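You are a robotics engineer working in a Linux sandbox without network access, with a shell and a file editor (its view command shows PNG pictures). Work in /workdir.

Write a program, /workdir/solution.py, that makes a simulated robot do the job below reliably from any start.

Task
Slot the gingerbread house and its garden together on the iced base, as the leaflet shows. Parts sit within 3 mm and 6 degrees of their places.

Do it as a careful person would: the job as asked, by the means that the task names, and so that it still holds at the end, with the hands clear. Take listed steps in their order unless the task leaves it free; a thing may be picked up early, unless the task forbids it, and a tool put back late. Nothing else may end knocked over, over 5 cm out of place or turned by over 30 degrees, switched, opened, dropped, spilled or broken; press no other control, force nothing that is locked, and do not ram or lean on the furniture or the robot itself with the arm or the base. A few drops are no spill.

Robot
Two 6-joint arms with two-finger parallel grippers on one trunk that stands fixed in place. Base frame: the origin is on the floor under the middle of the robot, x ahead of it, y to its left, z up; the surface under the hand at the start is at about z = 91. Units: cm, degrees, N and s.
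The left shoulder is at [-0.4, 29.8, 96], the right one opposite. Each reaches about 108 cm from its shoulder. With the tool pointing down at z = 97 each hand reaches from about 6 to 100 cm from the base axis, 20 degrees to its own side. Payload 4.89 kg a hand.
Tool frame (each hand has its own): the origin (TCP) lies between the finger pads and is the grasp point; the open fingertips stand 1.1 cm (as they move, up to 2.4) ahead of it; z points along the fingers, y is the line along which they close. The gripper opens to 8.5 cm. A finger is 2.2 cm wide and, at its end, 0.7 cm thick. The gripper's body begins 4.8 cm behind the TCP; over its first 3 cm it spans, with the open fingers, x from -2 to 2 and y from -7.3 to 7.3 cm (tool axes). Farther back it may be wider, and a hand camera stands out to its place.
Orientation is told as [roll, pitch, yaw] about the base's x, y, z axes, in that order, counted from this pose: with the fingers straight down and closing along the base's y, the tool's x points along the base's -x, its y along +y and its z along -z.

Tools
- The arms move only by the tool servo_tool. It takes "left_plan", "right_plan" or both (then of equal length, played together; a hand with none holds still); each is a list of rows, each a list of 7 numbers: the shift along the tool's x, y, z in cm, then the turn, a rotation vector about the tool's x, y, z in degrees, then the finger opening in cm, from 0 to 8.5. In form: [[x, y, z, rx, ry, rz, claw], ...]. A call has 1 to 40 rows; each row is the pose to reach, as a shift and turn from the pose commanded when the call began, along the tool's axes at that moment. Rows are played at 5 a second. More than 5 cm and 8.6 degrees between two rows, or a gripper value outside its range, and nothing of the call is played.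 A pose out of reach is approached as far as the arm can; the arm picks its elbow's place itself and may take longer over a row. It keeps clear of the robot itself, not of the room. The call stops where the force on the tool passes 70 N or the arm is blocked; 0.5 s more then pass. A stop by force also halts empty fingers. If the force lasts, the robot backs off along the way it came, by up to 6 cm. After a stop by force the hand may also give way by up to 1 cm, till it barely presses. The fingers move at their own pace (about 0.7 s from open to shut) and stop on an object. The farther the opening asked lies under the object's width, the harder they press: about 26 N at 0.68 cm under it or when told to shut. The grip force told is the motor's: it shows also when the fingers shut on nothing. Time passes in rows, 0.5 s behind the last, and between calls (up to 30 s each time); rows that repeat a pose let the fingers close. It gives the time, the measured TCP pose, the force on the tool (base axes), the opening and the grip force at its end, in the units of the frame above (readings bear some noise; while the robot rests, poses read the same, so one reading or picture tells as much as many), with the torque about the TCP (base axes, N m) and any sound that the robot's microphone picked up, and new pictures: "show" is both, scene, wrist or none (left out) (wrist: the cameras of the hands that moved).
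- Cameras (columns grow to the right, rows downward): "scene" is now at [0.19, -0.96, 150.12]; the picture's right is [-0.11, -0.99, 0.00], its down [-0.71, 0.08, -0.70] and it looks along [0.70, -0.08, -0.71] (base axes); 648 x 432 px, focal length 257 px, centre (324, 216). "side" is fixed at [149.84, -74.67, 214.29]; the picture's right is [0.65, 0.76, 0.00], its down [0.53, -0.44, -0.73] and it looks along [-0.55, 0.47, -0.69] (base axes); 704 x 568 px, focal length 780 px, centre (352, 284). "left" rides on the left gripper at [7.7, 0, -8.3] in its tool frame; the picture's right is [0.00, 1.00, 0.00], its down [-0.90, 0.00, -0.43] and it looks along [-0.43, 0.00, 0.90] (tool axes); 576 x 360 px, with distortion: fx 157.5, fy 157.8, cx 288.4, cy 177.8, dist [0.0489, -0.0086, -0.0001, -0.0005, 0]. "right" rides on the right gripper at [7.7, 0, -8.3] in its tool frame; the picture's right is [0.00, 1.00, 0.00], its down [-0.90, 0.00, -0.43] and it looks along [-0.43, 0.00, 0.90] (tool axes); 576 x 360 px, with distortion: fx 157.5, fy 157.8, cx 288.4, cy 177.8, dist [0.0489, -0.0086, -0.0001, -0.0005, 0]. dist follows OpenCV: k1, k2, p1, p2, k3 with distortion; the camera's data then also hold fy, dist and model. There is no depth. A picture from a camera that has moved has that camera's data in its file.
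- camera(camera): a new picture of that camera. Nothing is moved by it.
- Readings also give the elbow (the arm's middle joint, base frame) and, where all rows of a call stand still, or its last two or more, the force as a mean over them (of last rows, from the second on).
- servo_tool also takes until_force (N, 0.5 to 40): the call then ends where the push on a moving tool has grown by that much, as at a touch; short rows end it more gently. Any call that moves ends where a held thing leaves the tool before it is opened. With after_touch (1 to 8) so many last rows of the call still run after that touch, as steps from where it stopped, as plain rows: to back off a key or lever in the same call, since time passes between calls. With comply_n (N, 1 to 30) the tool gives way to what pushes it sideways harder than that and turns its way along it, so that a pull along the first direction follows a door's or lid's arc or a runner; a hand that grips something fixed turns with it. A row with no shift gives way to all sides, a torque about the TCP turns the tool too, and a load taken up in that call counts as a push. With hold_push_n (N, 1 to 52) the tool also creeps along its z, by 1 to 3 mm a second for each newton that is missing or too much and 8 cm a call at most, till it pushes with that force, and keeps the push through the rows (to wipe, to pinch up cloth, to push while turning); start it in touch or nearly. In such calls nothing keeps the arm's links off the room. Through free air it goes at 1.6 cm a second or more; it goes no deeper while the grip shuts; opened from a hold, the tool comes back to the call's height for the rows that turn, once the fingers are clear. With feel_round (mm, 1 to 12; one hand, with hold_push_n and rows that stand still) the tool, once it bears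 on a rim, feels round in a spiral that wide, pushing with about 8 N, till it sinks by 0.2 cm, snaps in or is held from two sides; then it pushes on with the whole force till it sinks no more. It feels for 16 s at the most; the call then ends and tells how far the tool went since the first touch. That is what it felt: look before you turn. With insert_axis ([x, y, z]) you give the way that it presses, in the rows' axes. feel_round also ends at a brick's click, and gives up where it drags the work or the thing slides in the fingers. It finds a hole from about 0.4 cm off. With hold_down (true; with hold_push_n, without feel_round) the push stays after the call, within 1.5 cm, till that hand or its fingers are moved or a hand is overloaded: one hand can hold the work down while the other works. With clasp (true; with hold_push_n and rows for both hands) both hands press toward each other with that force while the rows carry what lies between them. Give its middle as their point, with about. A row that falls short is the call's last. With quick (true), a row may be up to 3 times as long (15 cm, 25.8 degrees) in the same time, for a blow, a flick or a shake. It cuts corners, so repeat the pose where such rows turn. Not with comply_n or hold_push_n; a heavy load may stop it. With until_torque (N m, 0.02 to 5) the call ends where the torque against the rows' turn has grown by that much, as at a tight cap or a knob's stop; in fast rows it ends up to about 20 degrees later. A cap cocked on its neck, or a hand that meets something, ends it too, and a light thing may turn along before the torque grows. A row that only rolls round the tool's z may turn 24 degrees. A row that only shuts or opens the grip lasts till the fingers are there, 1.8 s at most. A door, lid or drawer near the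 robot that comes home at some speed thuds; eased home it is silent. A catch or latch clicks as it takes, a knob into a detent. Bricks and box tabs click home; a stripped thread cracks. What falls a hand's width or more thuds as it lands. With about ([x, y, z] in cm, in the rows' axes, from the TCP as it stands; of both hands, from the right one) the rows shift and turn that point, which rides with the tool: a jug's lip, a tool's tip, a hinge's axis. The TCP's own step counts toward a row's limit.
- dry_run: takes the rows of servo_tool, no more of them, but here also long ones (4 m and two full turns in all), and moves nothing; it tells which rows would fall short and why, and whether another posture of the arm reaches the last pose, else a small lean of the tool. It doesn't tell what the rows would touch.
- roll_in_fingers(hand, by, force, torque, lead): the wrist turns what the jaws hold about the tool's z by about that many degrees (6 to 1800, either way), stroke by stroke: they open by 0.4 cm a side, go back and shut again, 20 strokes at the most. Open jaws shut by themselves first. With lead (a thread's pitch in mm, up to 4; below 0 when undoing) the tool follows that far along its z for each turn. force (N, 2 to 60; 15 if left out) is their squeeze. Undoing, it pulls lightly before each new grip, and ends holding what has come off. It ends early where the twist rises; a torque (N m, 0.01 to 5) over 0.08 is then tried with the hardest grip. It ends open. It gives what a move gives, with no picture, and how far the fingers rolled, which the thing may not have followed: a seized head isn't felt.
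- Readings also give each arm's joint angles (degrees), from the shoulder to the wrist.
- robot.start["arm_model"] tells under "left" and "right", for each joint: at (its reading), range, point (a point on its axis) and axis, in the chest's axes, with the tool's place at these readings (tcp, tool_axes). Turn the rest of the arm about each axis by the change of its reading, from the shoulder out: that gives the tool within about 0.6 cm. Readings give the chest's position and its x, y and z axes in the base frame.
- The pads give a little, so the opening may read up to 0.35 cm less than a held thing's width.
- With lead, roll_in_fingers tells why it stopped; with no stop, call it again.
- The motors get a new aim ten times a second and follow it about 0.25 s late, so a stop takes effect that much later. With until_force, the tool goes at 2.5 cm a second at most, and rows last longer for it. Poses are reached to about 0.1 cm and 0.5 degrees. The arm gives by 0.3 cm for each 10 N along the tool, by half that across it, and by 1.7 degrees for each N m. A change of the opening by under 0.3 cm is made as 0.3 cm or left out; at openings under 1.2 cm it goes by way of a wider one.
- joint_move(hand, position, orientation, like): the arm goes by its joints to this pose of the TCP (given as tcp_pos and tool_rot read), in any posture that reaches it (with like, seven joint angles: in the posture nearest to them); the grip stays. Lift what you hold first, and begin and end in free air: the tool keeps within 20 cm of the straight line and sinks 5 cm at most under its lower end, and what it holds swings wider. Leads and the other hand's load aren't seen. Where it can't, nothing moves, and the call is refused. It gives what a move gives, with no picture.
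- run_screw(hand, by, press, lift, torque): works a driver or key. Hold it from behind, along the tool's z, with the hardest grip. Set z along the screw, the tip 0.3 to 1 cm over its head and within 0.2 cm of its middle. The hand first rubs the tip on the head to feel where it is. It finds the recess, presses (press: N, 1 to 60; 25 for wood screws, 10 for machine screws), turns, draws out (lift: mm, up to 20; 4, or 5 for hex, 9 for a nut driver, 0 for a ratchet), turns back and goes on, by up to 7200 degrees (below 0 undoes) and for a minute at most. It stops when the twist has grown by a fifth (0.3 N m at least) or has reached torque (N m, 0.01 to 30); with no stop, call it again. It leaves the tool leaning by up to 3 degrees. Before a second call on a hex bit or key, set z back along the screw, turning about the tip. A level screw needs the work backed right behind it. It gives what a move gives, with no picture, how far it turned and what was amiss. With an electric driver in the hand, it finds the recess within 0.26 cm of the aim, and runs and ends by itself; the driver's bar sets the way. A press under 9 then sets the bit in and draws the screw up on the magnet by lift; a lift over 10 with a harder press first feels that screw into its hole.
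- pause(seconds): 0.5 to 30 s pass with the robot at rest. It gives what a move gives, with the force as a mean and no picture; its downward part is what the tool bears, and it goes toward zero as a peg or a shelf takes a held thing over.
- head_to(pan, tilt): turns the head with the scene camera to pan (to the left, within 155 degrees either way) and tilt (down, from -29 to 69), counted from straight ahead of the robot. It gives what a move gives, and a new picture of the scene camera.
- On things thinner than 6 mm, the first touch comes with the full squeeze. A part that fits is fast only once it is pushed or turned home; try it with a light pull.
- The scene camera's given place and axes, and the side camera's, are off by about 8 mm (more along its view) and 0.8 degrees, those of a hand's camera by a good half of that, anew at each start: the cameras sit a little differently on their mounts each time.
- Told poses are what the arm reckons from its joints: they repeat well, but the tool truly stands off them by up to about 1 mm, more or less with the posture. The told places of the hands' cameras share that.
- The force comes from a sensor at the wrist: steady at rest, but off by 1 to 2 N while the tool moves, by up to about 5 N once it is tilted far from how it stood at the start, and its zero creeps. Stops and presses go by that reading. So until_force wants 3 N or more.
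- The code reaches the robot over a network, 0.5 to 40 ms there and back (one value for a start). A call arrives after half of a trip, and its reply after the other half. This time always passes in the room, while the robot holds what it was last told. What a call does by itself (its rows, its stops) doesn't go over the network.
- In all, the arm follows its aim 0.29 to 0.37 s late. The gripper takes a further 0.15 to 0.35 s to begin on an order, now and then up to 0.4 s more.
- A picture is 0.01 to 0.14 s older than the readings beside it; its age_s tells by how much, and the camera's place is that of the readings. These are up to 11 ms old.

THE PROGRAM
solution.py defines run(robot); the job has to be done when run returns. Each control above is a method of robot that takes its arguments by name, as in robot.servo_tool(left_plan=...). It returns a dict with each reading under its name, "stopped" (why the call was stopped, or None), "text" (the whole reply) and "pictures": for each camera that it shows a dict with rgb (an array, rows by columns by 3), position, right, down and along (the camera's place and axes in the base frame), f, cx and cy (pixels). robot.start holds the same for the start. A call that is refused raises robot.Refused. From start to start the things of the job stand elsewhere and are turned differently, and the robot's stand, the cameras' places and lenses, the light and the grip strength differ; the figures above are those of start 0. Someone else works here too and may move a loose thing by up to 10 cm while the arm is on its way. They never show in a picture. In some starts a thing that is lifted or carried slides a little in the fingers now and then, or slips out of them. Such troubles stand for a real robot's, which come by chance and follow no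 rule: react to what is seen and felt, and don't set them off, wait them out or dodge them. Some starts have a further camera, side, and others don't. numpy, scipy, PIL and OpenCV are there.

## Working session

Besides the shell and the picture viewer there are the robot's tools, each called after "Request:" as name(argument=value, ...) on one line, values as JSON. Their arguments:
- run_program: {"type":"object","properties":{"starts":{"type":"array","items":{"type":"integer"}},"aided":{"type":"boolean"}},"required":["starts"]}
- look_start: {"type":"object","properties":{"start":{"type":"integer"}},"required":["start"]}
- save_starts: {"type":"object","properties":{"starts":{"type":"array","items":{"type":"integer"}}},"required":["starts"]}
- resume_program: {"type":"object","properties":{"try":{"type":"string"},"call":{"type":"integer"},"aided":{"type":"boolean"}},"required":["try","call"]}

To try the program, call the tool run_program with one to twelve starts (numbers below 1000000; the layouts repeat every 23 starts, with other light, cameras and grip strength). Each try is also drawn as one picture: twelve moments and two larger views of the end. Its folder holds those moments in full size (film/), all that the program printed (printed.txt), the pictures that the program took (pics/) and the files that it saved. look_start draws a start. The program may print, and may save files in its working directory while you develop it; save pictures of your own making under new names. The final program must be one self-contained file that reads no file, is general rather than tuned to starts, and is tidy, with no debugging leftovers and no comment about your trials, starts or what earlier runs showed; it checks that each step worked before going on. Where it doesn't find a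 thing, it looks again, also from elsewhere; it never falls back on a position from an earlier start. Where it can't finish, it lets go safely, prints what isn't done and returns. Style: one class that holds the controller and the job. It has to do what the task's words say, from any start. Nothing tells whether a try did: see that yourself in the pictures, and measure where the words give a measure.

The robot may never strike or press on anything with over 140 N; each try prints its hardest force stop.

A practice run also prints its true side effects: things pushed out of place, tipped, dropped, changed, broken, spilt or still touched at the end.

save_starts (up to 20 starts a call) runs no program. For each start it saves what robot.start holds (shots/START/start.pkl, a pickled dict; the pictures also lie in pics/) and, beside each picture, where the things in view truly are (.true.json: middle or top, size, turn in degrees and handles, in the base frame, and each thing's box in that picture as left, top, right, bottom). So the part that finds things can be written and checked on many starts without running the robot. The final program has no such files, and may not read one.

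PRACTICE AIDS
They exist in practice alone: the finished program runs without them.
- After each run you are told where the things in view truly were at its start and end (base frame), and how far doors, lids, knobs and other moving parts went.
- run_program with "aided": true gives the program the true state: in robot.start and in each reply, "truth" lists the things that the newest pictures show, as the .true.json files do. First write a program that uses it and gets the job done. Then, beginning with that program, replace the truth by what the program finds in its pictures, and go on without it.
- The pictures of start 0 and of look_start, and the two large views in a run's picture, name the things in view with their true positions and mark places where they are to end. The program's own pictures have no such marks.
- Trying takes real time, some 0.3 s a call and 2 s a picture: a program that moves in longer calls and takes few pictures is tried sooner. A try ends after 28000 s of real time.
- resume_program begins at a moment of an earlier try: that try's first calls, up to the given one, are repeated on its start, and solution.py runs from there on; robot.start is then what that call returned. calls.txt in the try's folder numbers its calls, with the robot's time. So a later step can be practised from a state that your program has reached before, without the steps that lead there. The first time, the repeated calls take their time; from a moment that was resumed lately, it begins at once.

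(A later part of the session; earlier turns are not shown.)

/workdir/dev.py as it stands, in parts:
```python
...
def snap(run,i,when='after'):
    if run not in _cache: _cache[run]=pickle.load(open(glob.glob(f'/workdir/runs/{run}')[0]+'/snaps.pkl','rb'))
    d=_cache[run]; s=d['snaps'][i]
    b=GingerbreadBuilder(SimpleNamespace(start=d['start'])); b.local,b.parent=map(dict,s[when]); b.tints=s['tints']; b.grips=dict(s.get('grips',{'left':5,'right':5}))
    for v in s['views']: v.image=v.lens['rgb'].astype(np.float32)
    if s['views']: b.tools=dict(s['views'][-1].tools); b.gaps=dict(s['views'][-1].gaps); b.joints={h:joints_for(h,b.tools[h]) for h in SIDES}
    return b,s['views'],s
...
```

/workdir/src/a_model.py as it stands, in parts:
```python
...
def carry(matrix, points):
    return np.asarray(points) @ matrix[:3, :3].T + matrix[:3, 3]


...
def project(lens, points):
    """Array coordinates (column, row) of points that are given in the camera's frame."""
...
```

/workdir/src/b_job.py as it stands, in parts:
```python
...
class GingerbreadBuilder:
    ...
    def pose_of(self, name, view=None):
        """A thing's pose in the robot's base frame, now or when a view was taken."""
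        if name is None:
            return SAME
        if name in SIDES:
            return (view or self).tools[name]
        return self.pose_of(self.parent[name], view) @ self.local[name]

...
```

```bash
cd /workdir && sed -n 290,560p src/b2_job.py; cat src/c_run.py src/z_debug.py; cat mk mkr lg dev.py ed.py
```

```text
                break
        return self.holds_part(hand, name)

    def holds_part(self, hand, name):
        return self.grips[hand] > 1 and abs(self.gaps[hand] - HANDLING[kind_of(name)].width) < 0.3

    def carry_to(self, hand, name, goal):
        return self.holds_part(hand, name) and self.travel(hand, goal)

    def let_go(self, hand, name, parent=None):
        """Opens the fingers and draws them back from the part."""
        self.put(name, self.pose_of(name), parent)
        self.set_fingers(hand, HANDLING[kind_of(name)].opening)
        self.shift(hand, -APPROACH * self.tools[hand][:3, 2])

    def pick(self, hand, name, hold):
        """Takes the part with the hand that stands ready over it; tells whether it holds it."""
        view, before = self.snap(hand), self.local[name]
        self.fit({name: spread(0.05, 0.2)}, [view], 2)
        if self.match([name], [view]) < 0.25:
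            self.local[name] = before
            return False
        ready = self.tools[hand]
        if not self.glide(hand, self.pose_of(name) @ hold, 0.15, TOUCH):
            self.glide(hand, ready)
            return False
        if not self.grip(hand, name):
            self.let_go(hand, name, self.parent[name])
            return False
        self.put(name, self.tools[hand] @ inv(hold), hand)
        self.shift(hand, LIFT * UP, 0.15)
        return self.holds_part(hand, name)

    def measure_stick(self, hand, name):
        """Holds a lollipop over a bare spot, where the other hand can make out its stick."""
        watcher, ball = other(hand), self.local[name][:3, 3]
        self.make_way_for(hand)
        tools = [pose(spot + 9 * UP, (0, 0, yaw)) @ FINGERS_DOWN
                 for spot, yaw in product(self.bare_spots(hand, 7), (-90, 90))]
        choices = [(self.effort(hand, [tool]) + norm(tool[:3, 3] - shoulder_of(watcher)) / 15
                    + norm(tool[:3, 3] - self.tools[hand][:3, 3]) / 100, tool) for tool in tools]
        if not any(self.carry_to(hand, name, tool) for _, tool in cheapest_first(choices)[:10]):
            return False
        self.set_fingers(watcher, 2)
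        middle, facing = carry(self.pose_of(name), (0, 0, -3)), yaw_of(self.tools[hand])
        views = [view for azimuth in (-35, 0, 35, 90) for view in self.look(
            watcher, middle, [slanted(facing + azimuth + turn, 30, 16) for turn in (0, 180)], clear_to=1)]
        before = self.local[name]
        self.fit({name: spread(0.3, 0.01)}, views, 7)
        if self.find_stick(name, views, 30) < 1:
            self.local[name] = before
            return False
        self.local[name][:3, 3] = ball
        return True

    def measure_held(self, hand, name, hold, views, reach):
        """Measures the held part and its place in the same views; tells whether they show both.

        A plate's own camera sees it edge on. So that view tells how it lies across its slot, and
        the other hand's views tell how it has slid between the pads.
        """
        if not self.recognise_base(views):
            return False
        for support in SUPPORTS.get(name, ()):
            self.measure_seated(support, views)
        watcher, seen = other(hand) + " camera", [name, *self.landmarks()]
        mount, before = self.local[watcher], self.local[name]
        loose = spread((0.3, 0.05, 0.3), 4)
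        if "lollipop" in name:
            self.local[name], loose = inv(hold), spread((0.15, 0.05, 0.15), 0.01)
        elif is_plate(name):
            self.local[name] = step(numbers_of(before @ hold) * (1, 0, 1, 0, 1, 0)) @ inv(hold)
            loose = spread((0.3, 0.001, 0.3), (0.01, 3, 0.01))
        if len(views) > 1 or not is_plate(name):
            self.fit({name: loose, "base": spread(0.1, 0.2), watcher: spread(0.08, 0.15),
                      **dict.fromkeys(SUPPORTS.get(name, ()), IN_SLOT / 2)}, views, reach, seen)
        found = self.match([name], views) > 0.35
        self.local[watcher] = mount
        if not found:
            self.local[name] = before
        elif is_plate(name):
            self.fit({name: spread((0.001, 0.02, 0.001), (0.2, 0.01, 0.2)), "base": spread(0.04, 0.1)},
                     views[-1:], 2, seen)
        return found

    def watch(self, hand, name, hold, goal, veer):
        """Has the other hand look at the held part; gives the hands that see it, if any do."""
        watcher = other(hand)
        foot = carry(self.pose_of(name), (0, 0, HANDLING[kind_of(name)].foot))
        facing = yaw_of(self.over_place(name, SAME, 0)) + veer
        self.set_fingers(watcher, 2)
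        for azimuths, elevation in (((55, 125), 30), ((30, 150), 45)):
            views = [view for azimuth in azimuths for view in self.look(
                watcher, foot, [slanted(facing + azimuth + turn, elevation, 21) for turn in (0, 180)],
                other_joints=joints_for(hand, goal))]
            if self.measure_held(hand, name, hold, views + [self.snap(hand)], 12):
                return [watcher, hand] if views else [hand]
        return []

    def way_in(self, name, seat, aside):
        """The poses that a part passes on its way in, from just over its place on.

        Where the plates under it lean, it catches one after the other and draws them upright.
        """
        top, catch = HANDLING[kind_of(name)].entry + 0.5, CATCH.get(kind_of(name))
        leans = [(0, 0)] * (catch is None)
        for support in SUPPORTS.get(name, ()):
            _, normal, _, origin = (inv(PLACES[name]) @ self.local[support])[:3].T
            crossing = (inv(PLACES[name]) @ PLACES[support])[0, 3]
            leans.append((normal @ (origin - catch * UP) / normal[0] - crossing, crossing))
        leans.sort(key=lambda lean: -abs(lean[0]))
        (first, crossing), (last, _) = leans[0], leans[-1]
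        if abs(first - last) > 0.15:
            dip = 4.5 * np.sign(crossing)
            stages = [(first, top, dip), (first, catch - 0.15, dip), (last, catch - 0.15, dip),
                      (last, catch - 0.6, 0), (0, catch - 0.7, 0)]
        elif abs(first) > 0.08:
            stages = [((first + last) / 2, top, 0), ((first + last) / 2, catch - 0.6, 0),
                      (0, catch - 0.7, 0)]
        else:
            stages = [(0, top, 0)]
        return [self.over_place(name, pose(turn=(0, dip, 0)) @ seat, height, aside + (along, 0))
                for along, height, dip in stages]

    def align(self, hand, name, wanted):
        """Brings the held part's lowest end to where it is wanted, as near as whole steps allow."""
        foot = (0, 0, HANDLING[kind_of(name)].foot)
        weights = np.array([1 if "lollipop" in name else 0.4, 1, 0.08])
        nudges = np.array(list(product(range(-2, 3), repeat=3))) * STEPS[:3]
        for _ in range(6):
            aim = inv(self.tools[hand]) @ wanted
            turn = numbers_of(aim @ inv(self.local[name]))[3:]
            if norm(turn) < 0.6 and norm((carry(inv(aim) @ self.local[name], foot) - foot) * weights) < 0.02:
                return
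            options = []
            for extra in product((0, 1, -1), (0, 1, -1), (0,)):
                whole = (np.round(turn / STEPS[3:]) + extra) * STEPS[3:]
                need = carry(aim, foot) - carry(pose(turn=whole) @ self.local[name], foot)
                shifts = np.round(need / STEPS[:3]) * STEPS[:3] + nudges
                misses = norm((need - shifts) @ aim[:3, :3] * weights, axis=1) + 0.01 * norm(shifts, axis=1)
                options.append((np.hypot(misses.min(), 0.025 * norm(whole - turn)) + 0.006 * whole.any(),
                                np.r_[shifts[misses.argmin()], whole]))
            move = min(options, key=lambda option: option[0])[1]
            if norm(move) < 0.01:
                return
            self.glide(hand, self.tools[hand] @ step(move))

    def lower(self, hand, name, place, way):
        """Lowers the held part till it bears on something; gives how high it is over the place.

        It ends without a push, which would flick the part over as the fingers open.
        """
        hanging = self.forces[hand]
        heights = [np.inf, (self.pose_of(name)[:3, 3] - place[:3, 3]) @ way]
        while heights[-1] > 0.1 and heights[-2] - heights[-1] > 0.1 and self.holds_part(hand, name):
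            self.shift(hand, -(heights[-1] + 0.15) * way, 0.07, TOUCH)
            heights.append((self.pose_of(name)[:3, 3] - place[:3, 3]) @ way)
        for _ in range(2):
            if (self.forces[hand] - hanging) @ way > 1.5:
                self.shift(hand, 0.1 * way)
        return heights[-1]

    def try_seat(self, hand, name, hold, seat, aside, cameras):
        """Measures the held part and lowers it once; gives how high it stopped, or None."""
        top = HANDLING[kind_of(name)].entry + 0.5
        self.glide(hand, self.over_place(name, seat, top, aside) @ inv(self.local[name]))
        views = [self.snap(camera) for camera in cameras]
        if not any(self.measure_held(hand, name, hold, views, reach) for reach in (4, 12)):
            return None
        start, *stages = self.way_in(name, seat, aside)
        self.align(hand, name, start)
        for stage in stages:
            if not self.glide(hand, stage @ inv(self.local[name]), 0.07, TOUCH):
                break
        place = self.over_place(name, SAME, 0)
        height = self.lower(hand, name, place, place[:3, 2])
        if height < SEATED:
            views = [self.snap(camera) for camera in cameras]
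            if self.match([name], views) < 0.35:
                self.measure_held(hand, name, hold, views, 12)
                height = (inv(place) @ self.pose_of(name))[2, 3]
        if not self.holds_part(hand, name):
            return None
        if height >= SEATED:
            self.shift(hand, (top - height) * place[:3, 2], 0.15)
        return height

    def place(self, hand, name):
        """Brings the held part into its place, and lets go only if it went in."""
        hold = inv(self.local[name])
        for asides, veer in zip(tries(name), (0, 15, -15)):
            if "lollipop" in name:
                self.measure_stick(hand, name)
                hold = inv(self.local[name])
            self.make_way_for(hand)
            for _, seat in self.seats_for(hand, name, inv(self.local[name])):
                tools = self.place_poses(name, inv(self.local[name]), seat)
                if self.has_room(hand, name, tools) and self.carry_to(hand, name, tools[2]):
                    break
            else:
                return
            cameras = self.watch(hand, name, hold, tools[0], veer)
            for aside in asides if cameras else ():
                height = self.try_seat(hand, name, hold, seat, aside, cameras)
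                if height is None:
                    break
                if height < SEATED:
                    self.let_go(hand, name, "base")
                    return

    def set_down(self, hand, name, origin):
        """Puts the held part aside: a loose one on a handy spot, any other where it came from."""
        self.make_way_for(hand)
        for place in ([] if name in RACKED else self.handy_places(hand, name)[:60]) + [origin]:
            tools = self.pick_poses(place, inv(self.local[name]))
            if not self.holds_part(hand, name) or (
                    self.has_room(hand, name, tools) and self.travel(hand, tools[2])):
                break
        height = LIFT
        for aside in np.vstack(TRIES) * (0.15, 0.07):
            if height < 0.5 or not self.holds_part(hand, name):
                break
            self.shift(hand, (LIFT - height) * UP, 0.15)
            self.align(hand, name, pose(LIFT * UP) @ place @ pose((*aside, 0)))
            height = self.lower(hand, name, place, UP)
        self.let_go(hand, name, "board" if name in RACKED else None)

    def assemble(self, name, attempts):
        """Brings one part to its place; tells whether it was then seen there."""
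        tried = []
        for attempt in range(attempts + 1):
            if not self.locate(name):
                return False
            if self.is_placed(name):
                return True
            self.park()
            origin = self.pose_of(name)
            for hand, hold in islice(self.choose(name, tried), 20 if attempt < attempts else 0):
                self.set_fingers(hand, HANDLING[kind_of(name)].opening)
                if self.travel(hand, self.pick_poses(origin, hold)[1]):
                    if self.pick(hand, name, hold):
                        self.place(hand, name)
                    if self.parent[name] == hand:
                        self.set_down(hand, name, origin)
                        tried.append(hand)
                    break
        return False

    def inspect(self):
        """Looks at the finished work, sets right what it can, and gives the parts that are off."""
        facing = yaw_of(self.pose_of("base"))
        views = self.look_round(self.middle_of("base") + 5 * UP, facing + np.arange(20, 360, 72), 27, 45)
        doubtful = [name for name in PLACES if not (self.recognise(name, views) and self.is_placed(name))]
        return [name for name in doubtful
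                if not self.assemble(name, ATTEMPTS if kind_of(name) in UNCOVERED else 0)]

    def build(self):
        left = list(PLACES)
        if self.survey():
            while left and self.assemble(left[0], ATTEMPTS):
                left.pop(0)
            left = left or self.inspect()
        self.park()
        print("Not done: " + ", ".join(left) if left else "The house and its garden are complete.")


def run(robot):
    GingerbreadBuilder(robot).build()


import pickle, time, traceback, copy
np.set_printoptions(suppress=True, precision=2, linewidth=170)
LOG = open('log.txt', 'w'); SNAPS = []; STATE = dict(calls=0, t=0, truth={}, depth=0)
def log(*a): print('%3d %6.1f' % (STATE['calls'], STATE['t']), ' ' * STATE['depth'], *a, file=LOG, flush=True)
class Spy:
    def __init__(self, robot): self.robot = robot; self.start = robot.start; self.Refused = robot.Refused
    def __getattr__(self, k):
        def call(**kw):
            try: r = getattr(self.robot, k)(**kw)
            except self.Refused as e: log('REFUSED', e); raise
            STATE['calls'] += 1; STATE['t'] = r['t']
            for p in (r.get('pictures') or {}).values(): p['call'] = STATE['calls']
            if 'out of reach' in r['text']: log('SHORT', r['text'].split('out of reach')[1][:130].replace('\n', ' '))
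            if r.get('truth'): STATE['truth'] = r['truth']
            if r['stopped']: log('STOP', r['stopped'].replace('the force on the tool changed by as much as was asked','touch')[:150])
            return r
        return call
def traced(name, show):
    inner = getattr(GingerbreadBuilder, name)
    def outer(self, *a, **k):
        before = (dict(self.local), dict(self.parent)); t = time.process_time(); STATE['depth'] += 1
        r = inner(self, *a, **k); STATE['depth'] -= 1
        text = show(self, r, *a, **k)
        if text is not None:
            views = [x for x in a if isinstance(x, list) and x and isinstance(x[0], SimpleNamespace)]
            tag = ''
            if views and name in ('recognise', 'measure_held', 'recognise_base', 'scan', 'find_stick'):
                light = [SimpleNamespace(**dict(vars(v), image=None)) for v in views[0]]
                SNAPS.append(dict(what=name, args=[x for x in a if isinstance(x, str)], views=light, before=before, after=(dict(self.local), dict(self.parent)), tints=dict(self.tints), grips=dict(self.grips), truth=STATE['truth']))
                tag = '#%d' % (len(SNAPS) - 1)
            log(name + tag, *[x for x in a if isinstance(x, str)], text, '(%.0fs)' % (time.process_time() - t) if time.process_time() - t > 4 else '')
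        return r
    setattr(GingerbreadBuilder, name, outer)
def where(s, n):
    if n not in s.local: return 'unknown'
    p = s.parent[n]
    if p == 'base': return 'off place %s' % min((numbers_of(inv(PLACES[n]) @ s.local[n] @ inv(t)) for _, t in s.seats(n)), key=lambda x: norm(x[3:]))
    if p == 'board': return 'off rack %s' % numbers_of(inv(pose(RACKED[n])) @ s.local[n])
    T = s.pose_of(n); return 'mid %s yaw %.1f tilt %.1f' % (s.middle_of(n), yaw_of(T), angle(T[:3, 2], UP))
def shares(s, names, views): return [round(float(s.match(names, [v])), 2) for v in views]
traced('scan', lambda s, r, n, *a: '%.2f %s' % (r, where(s, n)))
traced('find_stick', lambda s, r, n, v, d: '%.2f %s %s' % (r, np.array([s.stick_scores(n, x, UP[None])[0] for x in v]), numbers_of(s.local[n] @ HOLD[n]) if s.parent[n] in SIDES else where(s, n)))
traced('measure_stick', lambda s, r, h, n: '%s at %s way %s' % (r, s.tools[h][:3, 3], -s.local[n][:3, 2]))
traced('calibrate', lambda s, r, h: '%s %s' % (r, where(s, 'base')))
traced('locate_board', lambda s, r: '%s %s' % (r, numbers_of(s.pose_of('board'))))
traced('recognise_base', lambda s, r, v: '%s %s %s' % (r, where(s, 'base'), shares(s, ['base'], v)))
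traced('recognise', lambda s, r, n, v: '%s %s %s' % (r, where(s, n), shares(s, [n], v)))
HOLD = {}
def picked(s, r, h, n, hold):
    HOLD[n] = hold; return '%s gap %.2f grip %.1f lean %.0f joints %s F %s' % (r, s.gaps[h], s.grips[h], angle(s.tools[h][:3, 2], -UP), s.joints[h].round(), s.forces[h])
traced('pick', picked)
traced('measure_held', lambda s, r, h, n, hold, v, reach: '%s slip %s %s' % (r, numbers_of(s.local[n] @ HOLD[n]), shares(s, [n], v)))
traced('align', lambda s, r, h, n, w: 'foot %s turn %s F %s' % (carry(inv(w) @ s.pose_of(n), (0, 0, HANDLING[kind_of(n)].foot)) - (0, 0, HANDLING[kind_of(n)].foot), numbers_of(inv(w) @ s.pose_of(n))[3:], s.forces[h]))
traced('lower', lambda s, r, h, n, *a: 'height %.2f F %s grip %.1f' % (r, s.forces[h], s.grips[h]))
traced('set_fingers', lambda s, r, h, o: 'ask %.2f gap %.2f grip %.1f' % (o, s.gaps[h], s.grips[h]) if o not in (2, 1.8, 2.4, 3.6) else None)
traced('let_go', lambda s, r, h, n, *a: where(s, n))
traced('travel', lambda s, r, h, g: None if r else 'FAILED to %s' % g[:3, 3])
traced('look', lambda s, r, h, p, *a, **k: None if r else 'NONE at %s' % np.array(p))
traced('place', lambda s, r, h, n: '%s lean %.0f joints %s' % (s.parent[n] == 'base', angle(s.tools[h][:3, 2], -UP), s.joints[h].round()))
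traced('set_down', lambda s, r, h, n, o: where(s, n))
traced('way_in', lambda s, r, n, seat, aside: '%d stages aside %s %s' % (len(r), aside, [where(s, x) for x in SUPPORTS[n]]) if n in SUPPORTS else None)
traced('assemble', lambda s, r, n, k: '==== %s' % r)
traced('inspect', lambda s, r: '%s' % r)
STATES = {}; RESUME = None
_assemble = GingerbreadBuilder.assemble
def assemble(self, name, attempts):
    STATES.setdefault(name, (STATE['calls'], dict(self.local), dict(self.parent), dict(self.tints), dict(self.openings)))
    pickle.dump(STATES, open('states.pkl', 'wb'))
    return _assemble(self, name, attempts)
GingerbreadBuilder.assemble = assemble
def resumed(robot):
    name, (calls, local, parent, tints, openings) = pickle.loads(RESUME)
    r = robot.servo_tool(left_plan=[[0] * 6 + [openings['left']]], right_plan=[[0] * 6 + [openings['right']]], show='wrist')
    spy = Spy(robot); spy.start = r; STATE['calls'] = calls + 1
    b = GingerbreadBuilder(spy); b.local, b.parent, b.tints, b.openings = local, parent, tints, openings
    b.survey = lambda: True; todo = list(PLACES)[list(PLACES).index(name):]; inner = b.assemble
    b.assemble = lambda n, k: inner(n, k) if n in todo or len(STATES) >= len(todo) else True
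    return b
def run(robot):
    b = resumed(robot) if RESUME else GingerbreadBuilder(Spy(robot))
    try: b.build()
    except Exception: log(traceback.format_exc()); print(traceback.format_exc()[-600:])
    pickle.dump(dict(snaps=SNAPS, start=b.robot.start), open('snaps.pkl', 'wb'))
    print('cpu %.0f' % time.process_time())
#!/bin/bash
cd /workdir
if [ "$1" = final ]; then cat src/a_model.py src/b_job.py src/b2_job.py src/c_run.py > solution.py
else cat src/a_model.py src/b_job.py src/b2_job.py src/c_run.py src/${1:-z_debug}.py > solution.py; fi
python3 -c "import solution"
#!/usr/bin/env python3
# mkr RUN "part name": build solution.py that resumes at that part; prints the call number
import sys,pickle,os,glob
os.system('/workdir/mk')
S=pickle.load(open(glob.glob(f'/workdir/runs/{sys.argv[1]}')[0]+'/states.pkl','rb'))[sys.argv[2]]
open('/workdir/solution.py','a').write('RESUME = %r\n'%pickle.dumps((sys.argv[2],S))); print('call',S[0])
#!/bin/bash
# lg RUN from to
awk -v a=${2:-0} -v b=${3:-99999} '$1>=a && $1<=b' runs/$1/log.txt | grep -v "recognise_base.* True\|STOP.*touch\|  scan#" | sed 's/  */ /g; s/\[ /[/g; s/^ *\([0-9]*\) [0-9.]*/\1/' | cut -c1-150
import sys,glob,pickle,importlib,time
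import numpy as np, cv2
from types import SimpleNamespace
sys.path.insert(0,'/workdir')
src=''.join(open(f'/workdir/src/{f}.py').read() for f in ('a_model','b_job','b2_job'))
exec(compile(src,'core','exec'),globals())
from util import truth,start,load
from mont import mont
np.set_printoptions(suppress=True,precision=2,linewidth=170)
def survey(path):
    d=pickle.load(open(glob.glob(f'/workdir/runs/{path}')[0]+'/survey.pkl','rb'))
    b=GingerbreadBuilder(SimpleNamespace(start=d['start'])); b.local=d['local']; b.parent=d['parent']
    for _,v in d['views']: v.image=v.lens['rgb'].astype(np.float32)
    return b,d['views']
def overlay(b,v,names,reach=2,s=2,gain=1.0,crop=None,wire=False):
    im=cv2.resize(np.clip(v.image[:,:,::-1]*gain,0,255).astype(np.uint8),None,fx=s,fy=s,interpolation=cv2.INTER_CUBIC)
    allp=[]
    for n in names:
        tc=inv(b.pose_of(v.camera,v))@b.pose_of(n,v)
        if wire:
            for p in b.pieces_of(n,v):
                X=carry(tc,p.points); X=X[X[:,2]>0.5]
                for q in project(v.lens,X): cv2.circle(im,tuple(((q+.5)*s-.5).round().astype(int).tolist()),0,(0,255,255),-1); allp.append(q)
            continue
        e=b.edges(n,v,reach)
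        if not e: continue
        P=project(v.lens,carry(tc,e.points)); err=b.edge_errors(e)
        for p,q,r in zip(P,e.pixels,err):
            a=tuple(((p+.5)*s-.5).round().astype(int).tolist()); c=tuple(((q+.5)*s-.5).round().astype(int).tolist())
            cv2.line(im,a,c,(255,0,255),1); cv2.circle(im,a,0 if s<3 else 1,(0,255,0) if abs(r)<.8 else (0,0,255),-1); allp.append(p)
    if crop and allp:
        c=((np.min(allp,0)+np.max(allp,0))/2*s).astype(int); h=crop*s//2
        im=cv2.copyMakeBorder(im,h,h,h,h,0)[c[1]:c[1]+2*h,c[0]:c[0]+2*h]
    return im
def showmaps(v):
    m=colour_maps(v.image); im=np.zeros_like(v.image)
    for k,c in dict(ginger=(0,100,200),green=(0,255,0),pink=(255,0,255),red=(0,0,255),yellow=(0,255,255),hole=(255,100,0),white=(50,50,50)).items(): im+=m[k][...,None]*np.array(c,np.float32)
    return im.clip(0,255).astype(np.uint8)
_cache={}
def snap(run,i,when='after'):
    if run not in _cache: _cache[run]=pickle.load(open(glob.glob(f'/workdir/runs/{run}')[0]+'/snaps.pkl','rb'))
    d=_cache[run]; s=d['snaps'][i]
    b=GingerbreadBuilder(SimpleNamespace(start=d['start'])); b.local,b.parent=map(dict,s[when]); b.tints=s['tints']; b.grips=dict(s.get('grips',{'left':5,'right':5}))
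    for v in s['views']: v.image=v.lens['rgb'].astype(np.float32)
    if s['views']: b.tools=dict(s['views'][-1].tools); b.gaps=dict(s['views'][-1].gaps); b.joints={h:joints_for(h,b.tools[h]) for h in SIDES}
    return b,s['views'],s
def around(b,v,names,centre,crop=130,s=4,gain=1.2,reach=2,wire=False):
    im=overlay(b,v,names,reach,s,gain,None,wire)
    c=((project(v.lens,carry(inv(b.pose_of(v.camera,v)),centre))+.5)*s).astype(int); h=crop*s//2
    c=np.clip(c,0,im.shape[1::-1])
    return cv2.copyMakeBorder(im,h,h,h,h,0)[c[1]:c[1]+2*h,c[0]:c[0]+2*h]
def mid(b,n,v): return carry(b.pose_of(n,v)@inv(b.pose_of(n)),b.middle_of(n))
import re
def sub(f,old,new,n=1):
    p=f'/workdir/src/{f}.py'; s=open(p).read()
    assert s.count(old)>=1,('missing',old)
    assert n==0 or s.count(old)==n,(s.count(old),old)
    open(p,'w').write(s.replace(old,new))
def method(f,name,new):
    """replace a def (method or function) up to the next def/decorator/section at the same depth"""
    p=f'/workdir/src/{f}.py'; s=open(p).read()
    m=re.search(r'^( *)def '+name+r'\(',s,re.M); ind=m.group(1)
    e=re.search(r'\n+(?= {0,%d}[^ \n])'%len(ind),s[m.end():])
    end=m.end()+e.start() if e else len(s.rstrip('\n'))
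    open(p,'w').write(s[:m.start()]+new.strip('\n')+s[end:])
```

```bash
cd /workdir && ls runs | tail -12; ls runs/025_start8 | head -20; cat runs/025_start8/printed.txt | head; ./lg 025_start8 500 830 | head -150
```

```text
019_start20
019_start3
019_start8
020_start14
021_start8
022_start8
023_start3
024_start14
024_start20
024_start3
024_start8
025_start8
calls.txt
film
film.png
log.txt
pics
printed.txt
snaps.pkl
solution.py
states.pkl
The house and its garden are complete.
cpu 208
523 find_stick#1 red lollipop 1.43 [0.72 0. 0.72] mid [78.6 -24.4 94.17] yaw -0.0 tilt 1.6 
523 recognise#2 red lollipop True mid [78.6 -24.4 94.17] yaw -0.0 tilt 1.6 [1.0, 1.0, 0.95] 
529 set_fingers right ask 1.92 gap 2.24 grip 9.5 
530 pick right red lollipop True gap 2.24 grip 11.1 lean 15 joints [0. 28. 79. 119. 81. -35.] F [1.42 -0.74 -0.22] 
538 look left NONE at [36.87 20.02 95.52] 
538 find_stick#3 red lollipop 2.65 [0.89 0.89 0.88] [0.25 0.05 0.08 2.27 -5.18 -0.46] 
538 measure_stick right red lollipop True at [36.92 20.89 99.96] way [0.15 -0.02 0.99] (5s)
545 measure_held#5 right red lollipop True slip [0.16 0.06 0.09 2.27 -5.18 -0.46] [0.94, 0.0, 0.9] (4s)
548 measure_held#7 right red lollipop True slip [0.2 0.07 0.06 2.27 -5.18 -0.46] [0.0, 0.71] 
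551 align right red lollipop foot [0. -0. -0.19] turn [-0.07 -0.15 -0.06] F [2. -0.07 0.48] 
555 lower right red lollipop height 1.08 F [1.88 0.08 4.05] grip 11.5 
559 measure_held#9 right red lollipop True slip [0.18 0.07 0.05 2.27 -5.18 -0.46] [0.0, 0.9] 
565 align right red lollipop foot [-0. 0.03 -0.09] turn [-0.28 0.42 -0.16] F [2.04 -0.39 0.46] 
567 lower right red lollipop height 1.10 F [2.3 0.4 1.8] grip 11.6 
571 measure_held#11 right red lollipop True slip [0.19 0.07 0.05 2.27 -5.18 -0.46] [0.0, 0.9] 
577 align right red lollipop foot [-0.01 -0.01 0.12] turn [0.31 0.1 -0.07] F [1.88 0.36 0.44] 
580 lower right red lollipop height 1.12 F [2.1 -0.02 0.06] grip 10.9 
584 measure_held#13 right red lollipop True slip [0.19 0.07 0.04 2.27 -5.18 -0.46] [0.0, 0.86] 
590 align right red lollipop foot [0.01 -0.04 -0.06] turn [0.49 0.24 -0.05] F [2.11 -0.14 0.56] 
594 lower right red lollipop height 1.05 F [1.59 0.5 3.62] grip 11.3 
598 measure_held#15 right red lollipop True slip [0.19 0.08 0.06 2.27 -5.18 -0.46] [0.0, 0.89] 
599 align right red lollipop foot [-0.01 -0. -0.15] turn [0.46 0.22 -0.07] F [1.93 0.17 0.42] 
601 lower right red lollipop height 1.06 F [2.2 0.1 1.9] grip 10.9 
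612 find_stick#16 red lollipop 1.67 [0.44 0.36 0.4 0.47] [0.11 0.05 0.18 1.02 2.18 -0.2 ] 
612 measure_stick right red lollipop True at [37.04 23.97 100.02] way [0.28 0. 0.96] (7s)
619 measure_held#18 right red lollipop True slip [-0.04 0.02 0.08 1.02 2.18 -0.2 ] [0.65, 0.67, 0.8] (4s)
622 measure_held#20 right red lollipop True slip [0.02 0.03 0.02 1.02 2.18 -0.2 ] [0.53, 0.79] 
628 align right red lollipop foot [0.02 -0.09 0.05] turn [0.04 0.21 0.24] F [2.07 -0.17 0.15] 
631 lower right red lollipop height 1.15 F [1.66 0.54 0.84] grip 10.9 
635 measure_held#22 right red lollipop True slip [0.01 0.04 0.03 1.02 2.18 -0.2 ] [0.4, 0.81] 
639 align right red lollipop foot [0.01 0.01 -0.01] turn [0.35 0.28 -0.25] F [1.85 -0.18 0.62] 
641 lower right red lollipop height 1.16 F [2.2 0.2 1.7] grip 10.4 
645 measure_held#24 right red lollipop True slip [-0.01 0.03 0.03 1.02 2.18 -0.2 ] [0.53, 0.77] 
649 align right red lollipop foot [-0.01 -0.01 -0.09] turn [-0.66 -0.15 -0.27] F [2.24 0.1 -0.06] 
651 lower right red lollipop height 1.16 F [2.4 0.7 1. ] grip 11.1 
655 measure_held#26 right red lollipop True slip [-0. 0.03 0.04 1.02 2.18 -0.2 ] [0.53, 0.81] 
661 align right red lollipop foot [0.03 -0.02 -0.09] turn [-0.12 0.53 0.31] F [2.01 0.32 0.68] 
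663 lower right red lollipop height -0.04 F [2.52 0.43 1.44] grip 10.9 
667 let_go right red lollipop base off place [0.24 0.05 -0.03 -0.26 0.48 0.31] 
667 place right red lollipop True lean 15 joints [23. 50. 32. 75. 76. -116.] (45s)
676 recognise#28 red lollipop True off place [0.18 0. 0.03 -0.05 1.92 0. ] [0.95, 0.8, 1.0] 
676 assemble red lollipop ==== True (54s)
682 find_stick#30 yellow lollipop 2.39 [0.66 0.87 0.85] mid [48.08 9.55 93.12] yaw 26.1 tilt 81.3 
682 recognise#31 yellow lollipop True mid [48.08 9.55 93.12] yaw 26.1 tilt 81.3 [0.9, 0.71, 0.75] 
689 set_fingers left ask 1.92 gap 2.24 grip 9.2 
690 pick left yellow lollipop True gap 2.24 grip 9.2 lean 30 joints [24. 2. 126. 158. 90. 0.] F [0.82 0.36 -0.56] 
700 find_stick#32 yellow lollipop 1.57 [0.71 0.12 0.28 0.46] [0.11 0.05 0.19 -0.64 -0.16 -2.12] 
700 measure_stick left yellow lollipop True at [36.99 -21.03 100.05] way [0.8 0.53 -0.28] (4s)
701 place left yellow lollipop False lean 0 joints [53. 29. 74. 103. 90. -37.] (4s)
709 align left yellow lollipop foot [0.07 0.1 0.19] turn [0.26 -0.36 -0.07] F [0.33 0.11 -0.8 ] 
711 lower left yellow lollipop height 0.08 F [1. -0.9 0.7] grip 9.5 
713 let_go left yellow lollipop mid [48.22 9.42 93.2 ] yaw 25.7 tilt 81.4 
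713 set_down left yellow lollipop mid [48.22 9.42 93.2 ] yaw 25.7 tilt 81.4 
719 find_stick#34 yellow lollipop 2.40 [0.66 0.89 0.85] mid [48.1 9.54 93.13] yaw 23.6 tilt 81.3 
719 recognise#35 yellow lollipop True mid [48.1 9.54 93.13] yaw 23.6 tilt 81.3 [0.88, 0.77, 0.84] 
727 set_fingers right ask 1.92 gap 2.20 grip 7.7 
728 pick right yellow lollipop True gap 2.20 grip 7.2 lean 30 joints [48. 29. 81. 106. 120. -83.] F [1.9 -0.73 0. ] 
738 find_stick#36 yellow lollipop 1.88 [0.47 0.36 0.45 0.6 ] [-0.07 0.01 0.21 -0.49 1.68 0.15] 
738 measure_stick right yellow lollipop True at [36.98 21.04 99.93] way [-0.92 -0.24 -0.32] 
739 place right yellow lollipop False lean 0 joints [53. 29. 74. 103. 90. -37.] 
746 align right yellow lollipop foot [0.01 -0.01 0.05] turn [-0.2 0.01 0.06] F [1.31 -0.69 -0.22] 
748 lower right yellow lollipop height 0.09 F [1.4 -0.7 0.9] grip 6.5 
750 let_go right yellow lollipop mid [48.17 9.47 93.21] yaw 23.6 tilt 81.0 
750 set_down right yellow lollipop mid [48.17 9.47 93.21] yaw 23.6 tilt 81.0 
759 find_stick#38 yellow lollipop 2.43 [0.7 0.88 0.85] mid [48.1 9.44 93.11] yaw 22.4 tilt 81.6 
759 recognise#39 yellow lollipop True mid [48.1 9.44 93.11] yaw 22.4 tilt 81.6 [0.85, 0.74, 0.76] 
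766 set_fingers left ask 1.92 gap 2.24 grip 7.1 
767 pick left yellow lollipop True gap 2.24 grip 7.0 lean 15 joints [23. 4. 116. 135. 87. -12.] F [1.96 -0.4 -1.35] 
777 find_stick#40 yellow lollipop 1.94 [0.74 0.34 0.34 0.52] [-0. 0.01 0.12 -0.14 -0.02 -1.52] 
777 measure_stick left yellow lollipop True at [37.14 -21. 100.02] way [0.9 0.43 -0.09] (6s)
778 place left yellow lollipop False lean 0 joints [53. 29. 74. 103. 90. -37.] (6s)
782 align left yellow lollipop foot [-0.01 0.01 0.02] turn [-0.12 -0.19 0.33] F [1.79 -0.49 -1. ] 
785 lower left yellow lollipop height -0.06 F [1.64 -0.72 0.01] grip 7.3 
787 let_go left yellow lollipop mid [48.02 9.43 93.05] yaw 22.3 tilt 81.4 
787 set_down left yellow lollipop mid [48.02 9.43 93.05] yaw 22.3 tilt 81.4 
793 find_stick#42 yellow lollipop 2.46 [0.73 0.89 0.84] mid [48.04 9.4 93.11] yaw 21.5 tilt 81.1 
793 recognise#43 yellow lollipop True mid [48.04 9.4 93.11] yaw 21.5 tilt 81.1 [0.92, 0.78, 0.78] 
799 set_fingers left ask 1.92 gap 2.24 grip 9.5 
800 pick left yellow lollipop True gap 2.24 grip 9.1 lean 60 joints [45. 30. 84. 76. 140. -44.] F [0.85 -0.64 2.29] 
801 travel right FAILED to [29.04 -12.91 101.21] 
801 look right NONE at [35. -20.86 96.04] 
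805 travel right FAILED to [29.04 -12.91 101.21] 
805 travel right FAILED to [25.18 -13.15 104.06] 
809 find_stick#44 yellow lollipop 1.88 [0.46 0.68 0.74] [-0.03 0.02 0.16 -0.76 -1.73 -1.46] 
809 measure_stick left yellow lollipop True at [37.04 -21.03 99.86] way [0.18 -0.68 0.71] (11s)
818 measure_held#46 left yellow lollipop True slip [0.11 -0. 0.08 -0.76 -1.73 -1.46] [0.53, 0.89, 0.52] (5s)
821 measure_held#48 left yellow lollipop True slip [0.1 -0. 0.08 -0.76 -1.73 -1.46] [0.87, 0.61] 
822 align left yellow lollipop foot [0.01 -0. 0.07] turn [-0.45 -0.06 0.16] F [1.17 -0.09 -1.34] 
824 lower left yellow lollipop height -0.12 F [1.04 -0.56 -1.21] grip 8.7 
828 let_go left yellow lollipop base off place [-0.13 -0.03 -0.01 0.42 -0.17 0.16] 
828 place left yellow lollipop True lean 45 joints [-2. 45. 45. 58. 58. 145.] (22s)
```

```bash
cd /workdir && cat t19.py mont.py sv.py; cat > t23.py <<'E'
from dev import *
ims=[]
for run,i in [('025_start8',5),('025_start8',18),('025_start8',20),('025_start8',46),('025_start8',48)]:
    b,V,S=snap(run,i); n=S['args'][-1]
    for v in V:
        tip=carry(b.pose_of(n,v),(0,0,-4))
        im=cv2.resize(np.clip(v.image[:,:,::-1]*1.3,0,255).astype(np.uint8),None,fx=4,fy=4,interpolation=cv2.INTER_CUBIC)
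        P=lambda X:((project(v.lens,carry(inv(b.pose_of(v.camera,v)),X))+.5)*4)
        c=P(tip).astype(int); t=P(carry(b.pose_of(n,v),(0,0,-5.2))).astype(int)
        cv2.circle(im,tuple(t.tolist()),1,(0,0,255),-1)
        h=140; c=np.clip(c,0,im.shape[1::-1])
        ims.append(cv2.copyMakeBorder(im,h,h,h,h,0)[c[1]:c[1]+2*h,c[0]:c[0]+2*h])
while len(ims)%5: ims.append(ims[0]*0)
cv2.imwrite('pics/a.png',np.vstack([np.hstack(ims[i:i+5]) for i in range(0,len(ims),5)]))
E
python3 t23.py
```

```text
from dev import *
import dev,os,re
ims=[];lab=[]
for run in ('024_start8','024_start20','024_start3','024_start14','017_start12'):
    L=[l for l in open(f'runs/{run}/log.txt') if 'lollipop' in l]; groups=[]
    for l in L:
        if ' pick ' in l: groups.append([[],False])
        m=re.search(r'measure_held#(\d+)',l)
        if m: groups[-1][0].append(int(m.group(1)))
        if ' place ' in l and 'True' in l: groups[-1][1]=True
    for ids,ok in groups:
        if not ids or (run,ids[0]) in (('024_start20',104),): continue
        b,V,S=snap(run,ids[-1]); hand,n=S['args']; ref=carry(b.local[n],(0,0,-STICK))
        b,V,S=snap(run,ids[0],'before'); cur=b.local[n]; out=[]
        for i in ids[:3]:
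            b,V,S=snap(run,i); b.put('mast',SAME); b.local[n]=cur
            b.fit({n:spread((.15,.05,.15),.01),'base':spread(.1,.2),other(hand)+' camera':spread(.08,.15)},V,4,[n,*b.landmarks()])
            sc=b.find_stick(n,V,30 if len(V)>2 else 3); cur=b.local[n]
            d=b.tools[hand][:3,:3]@(carry(cur,(0,0,-STICK))-ref)
            out.append('%s %s'%(np.array([b.stick_scores(n,v,UP[None])[0] for v in V]).round(1),d))
            if len(V)>2:
              for v in V:
                tc=inv(b.pose_of(v.camera,v))@b.pose_of(n,v); seen=carry(tc,-UP*np.linspace(0,6,150)[:,None])
                aside=unit(np.cross(seen,tc[:3,2])); px=project(v.lens,seen[:,None]+np.linspace(-1.5,1.5,75)[:,None]*aside[:,None])
                im=cv2.remap(v.image,px[...,0].astype('f4'),px[...,1].astype('f4'),cv2.INTER_CUBIC)
                m=np.median(im[70:130]); im=cv2.resize(np.clip(128+(im/m-1)*250,0,255).astype('u1')[:,:,::-1],None,fx=2,fy=2)
                for u in (-.27,.27): x=int((u+1.5)/3*74*2+1); im[:260:6,x]=(0,0,255)
                ims.append(im); lab.append(f'{run[-2:]} {i} {ok}')
        print(run,ids[0],ok,' | '.join(out))
mont(ims,'pics/a.png',12,1,lab)
import cv2,numpy as np
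def mont(ims,out,cols=2,scale=1.0,labels=None):
    ims=[cv2.resize(i,None,fx=scale,fy=scale,interpolation=cv2.INTER_CUBIC if scale>1 else cv2.INTER_AREA) if scale!=1 else i.copy() for i in ims]
    h=max(i.shape[0] for i in ims); w=max(i.shape[1] for i in ims)
    rows=(len(ims)+cols-1)//cols
    M=np.zeros((rows*h,cols*w,3),np.uint8)
    for k,i in enumerate(ims):
        if labels: cv2.putText(i,str(labels[k]),(4,16),0,0.55,(255,0,255),2)
        M[k//cols*h:k//cols*h+i.shape[0],k%cols*w:k%cols*w+i.shape[1]]=i
    cv2.imwrite(out,M)
from dev import *
run=sys.argv[1]; ims=[]; lab=[]
crop=int(sys.argv[2]); s=max(2,round(600/crop))
for i in sys.argv[3:]:
    b,V,S=snap(run,int(i.rstrip('w'))); n=S['args'][-1] if S['args'] else 'base'
    for v in V:
        ims.append(around(b,v,[n,'base'] if S['what']=='measure_held' else [n],mid(b,n,v),crop,s,wire=i.endswith('w'))); lab.append(f"{i} {n} {v.camera[0]}{v.lens['call']}")
mont(ims,'pics/a.png',3,1,lab)
```

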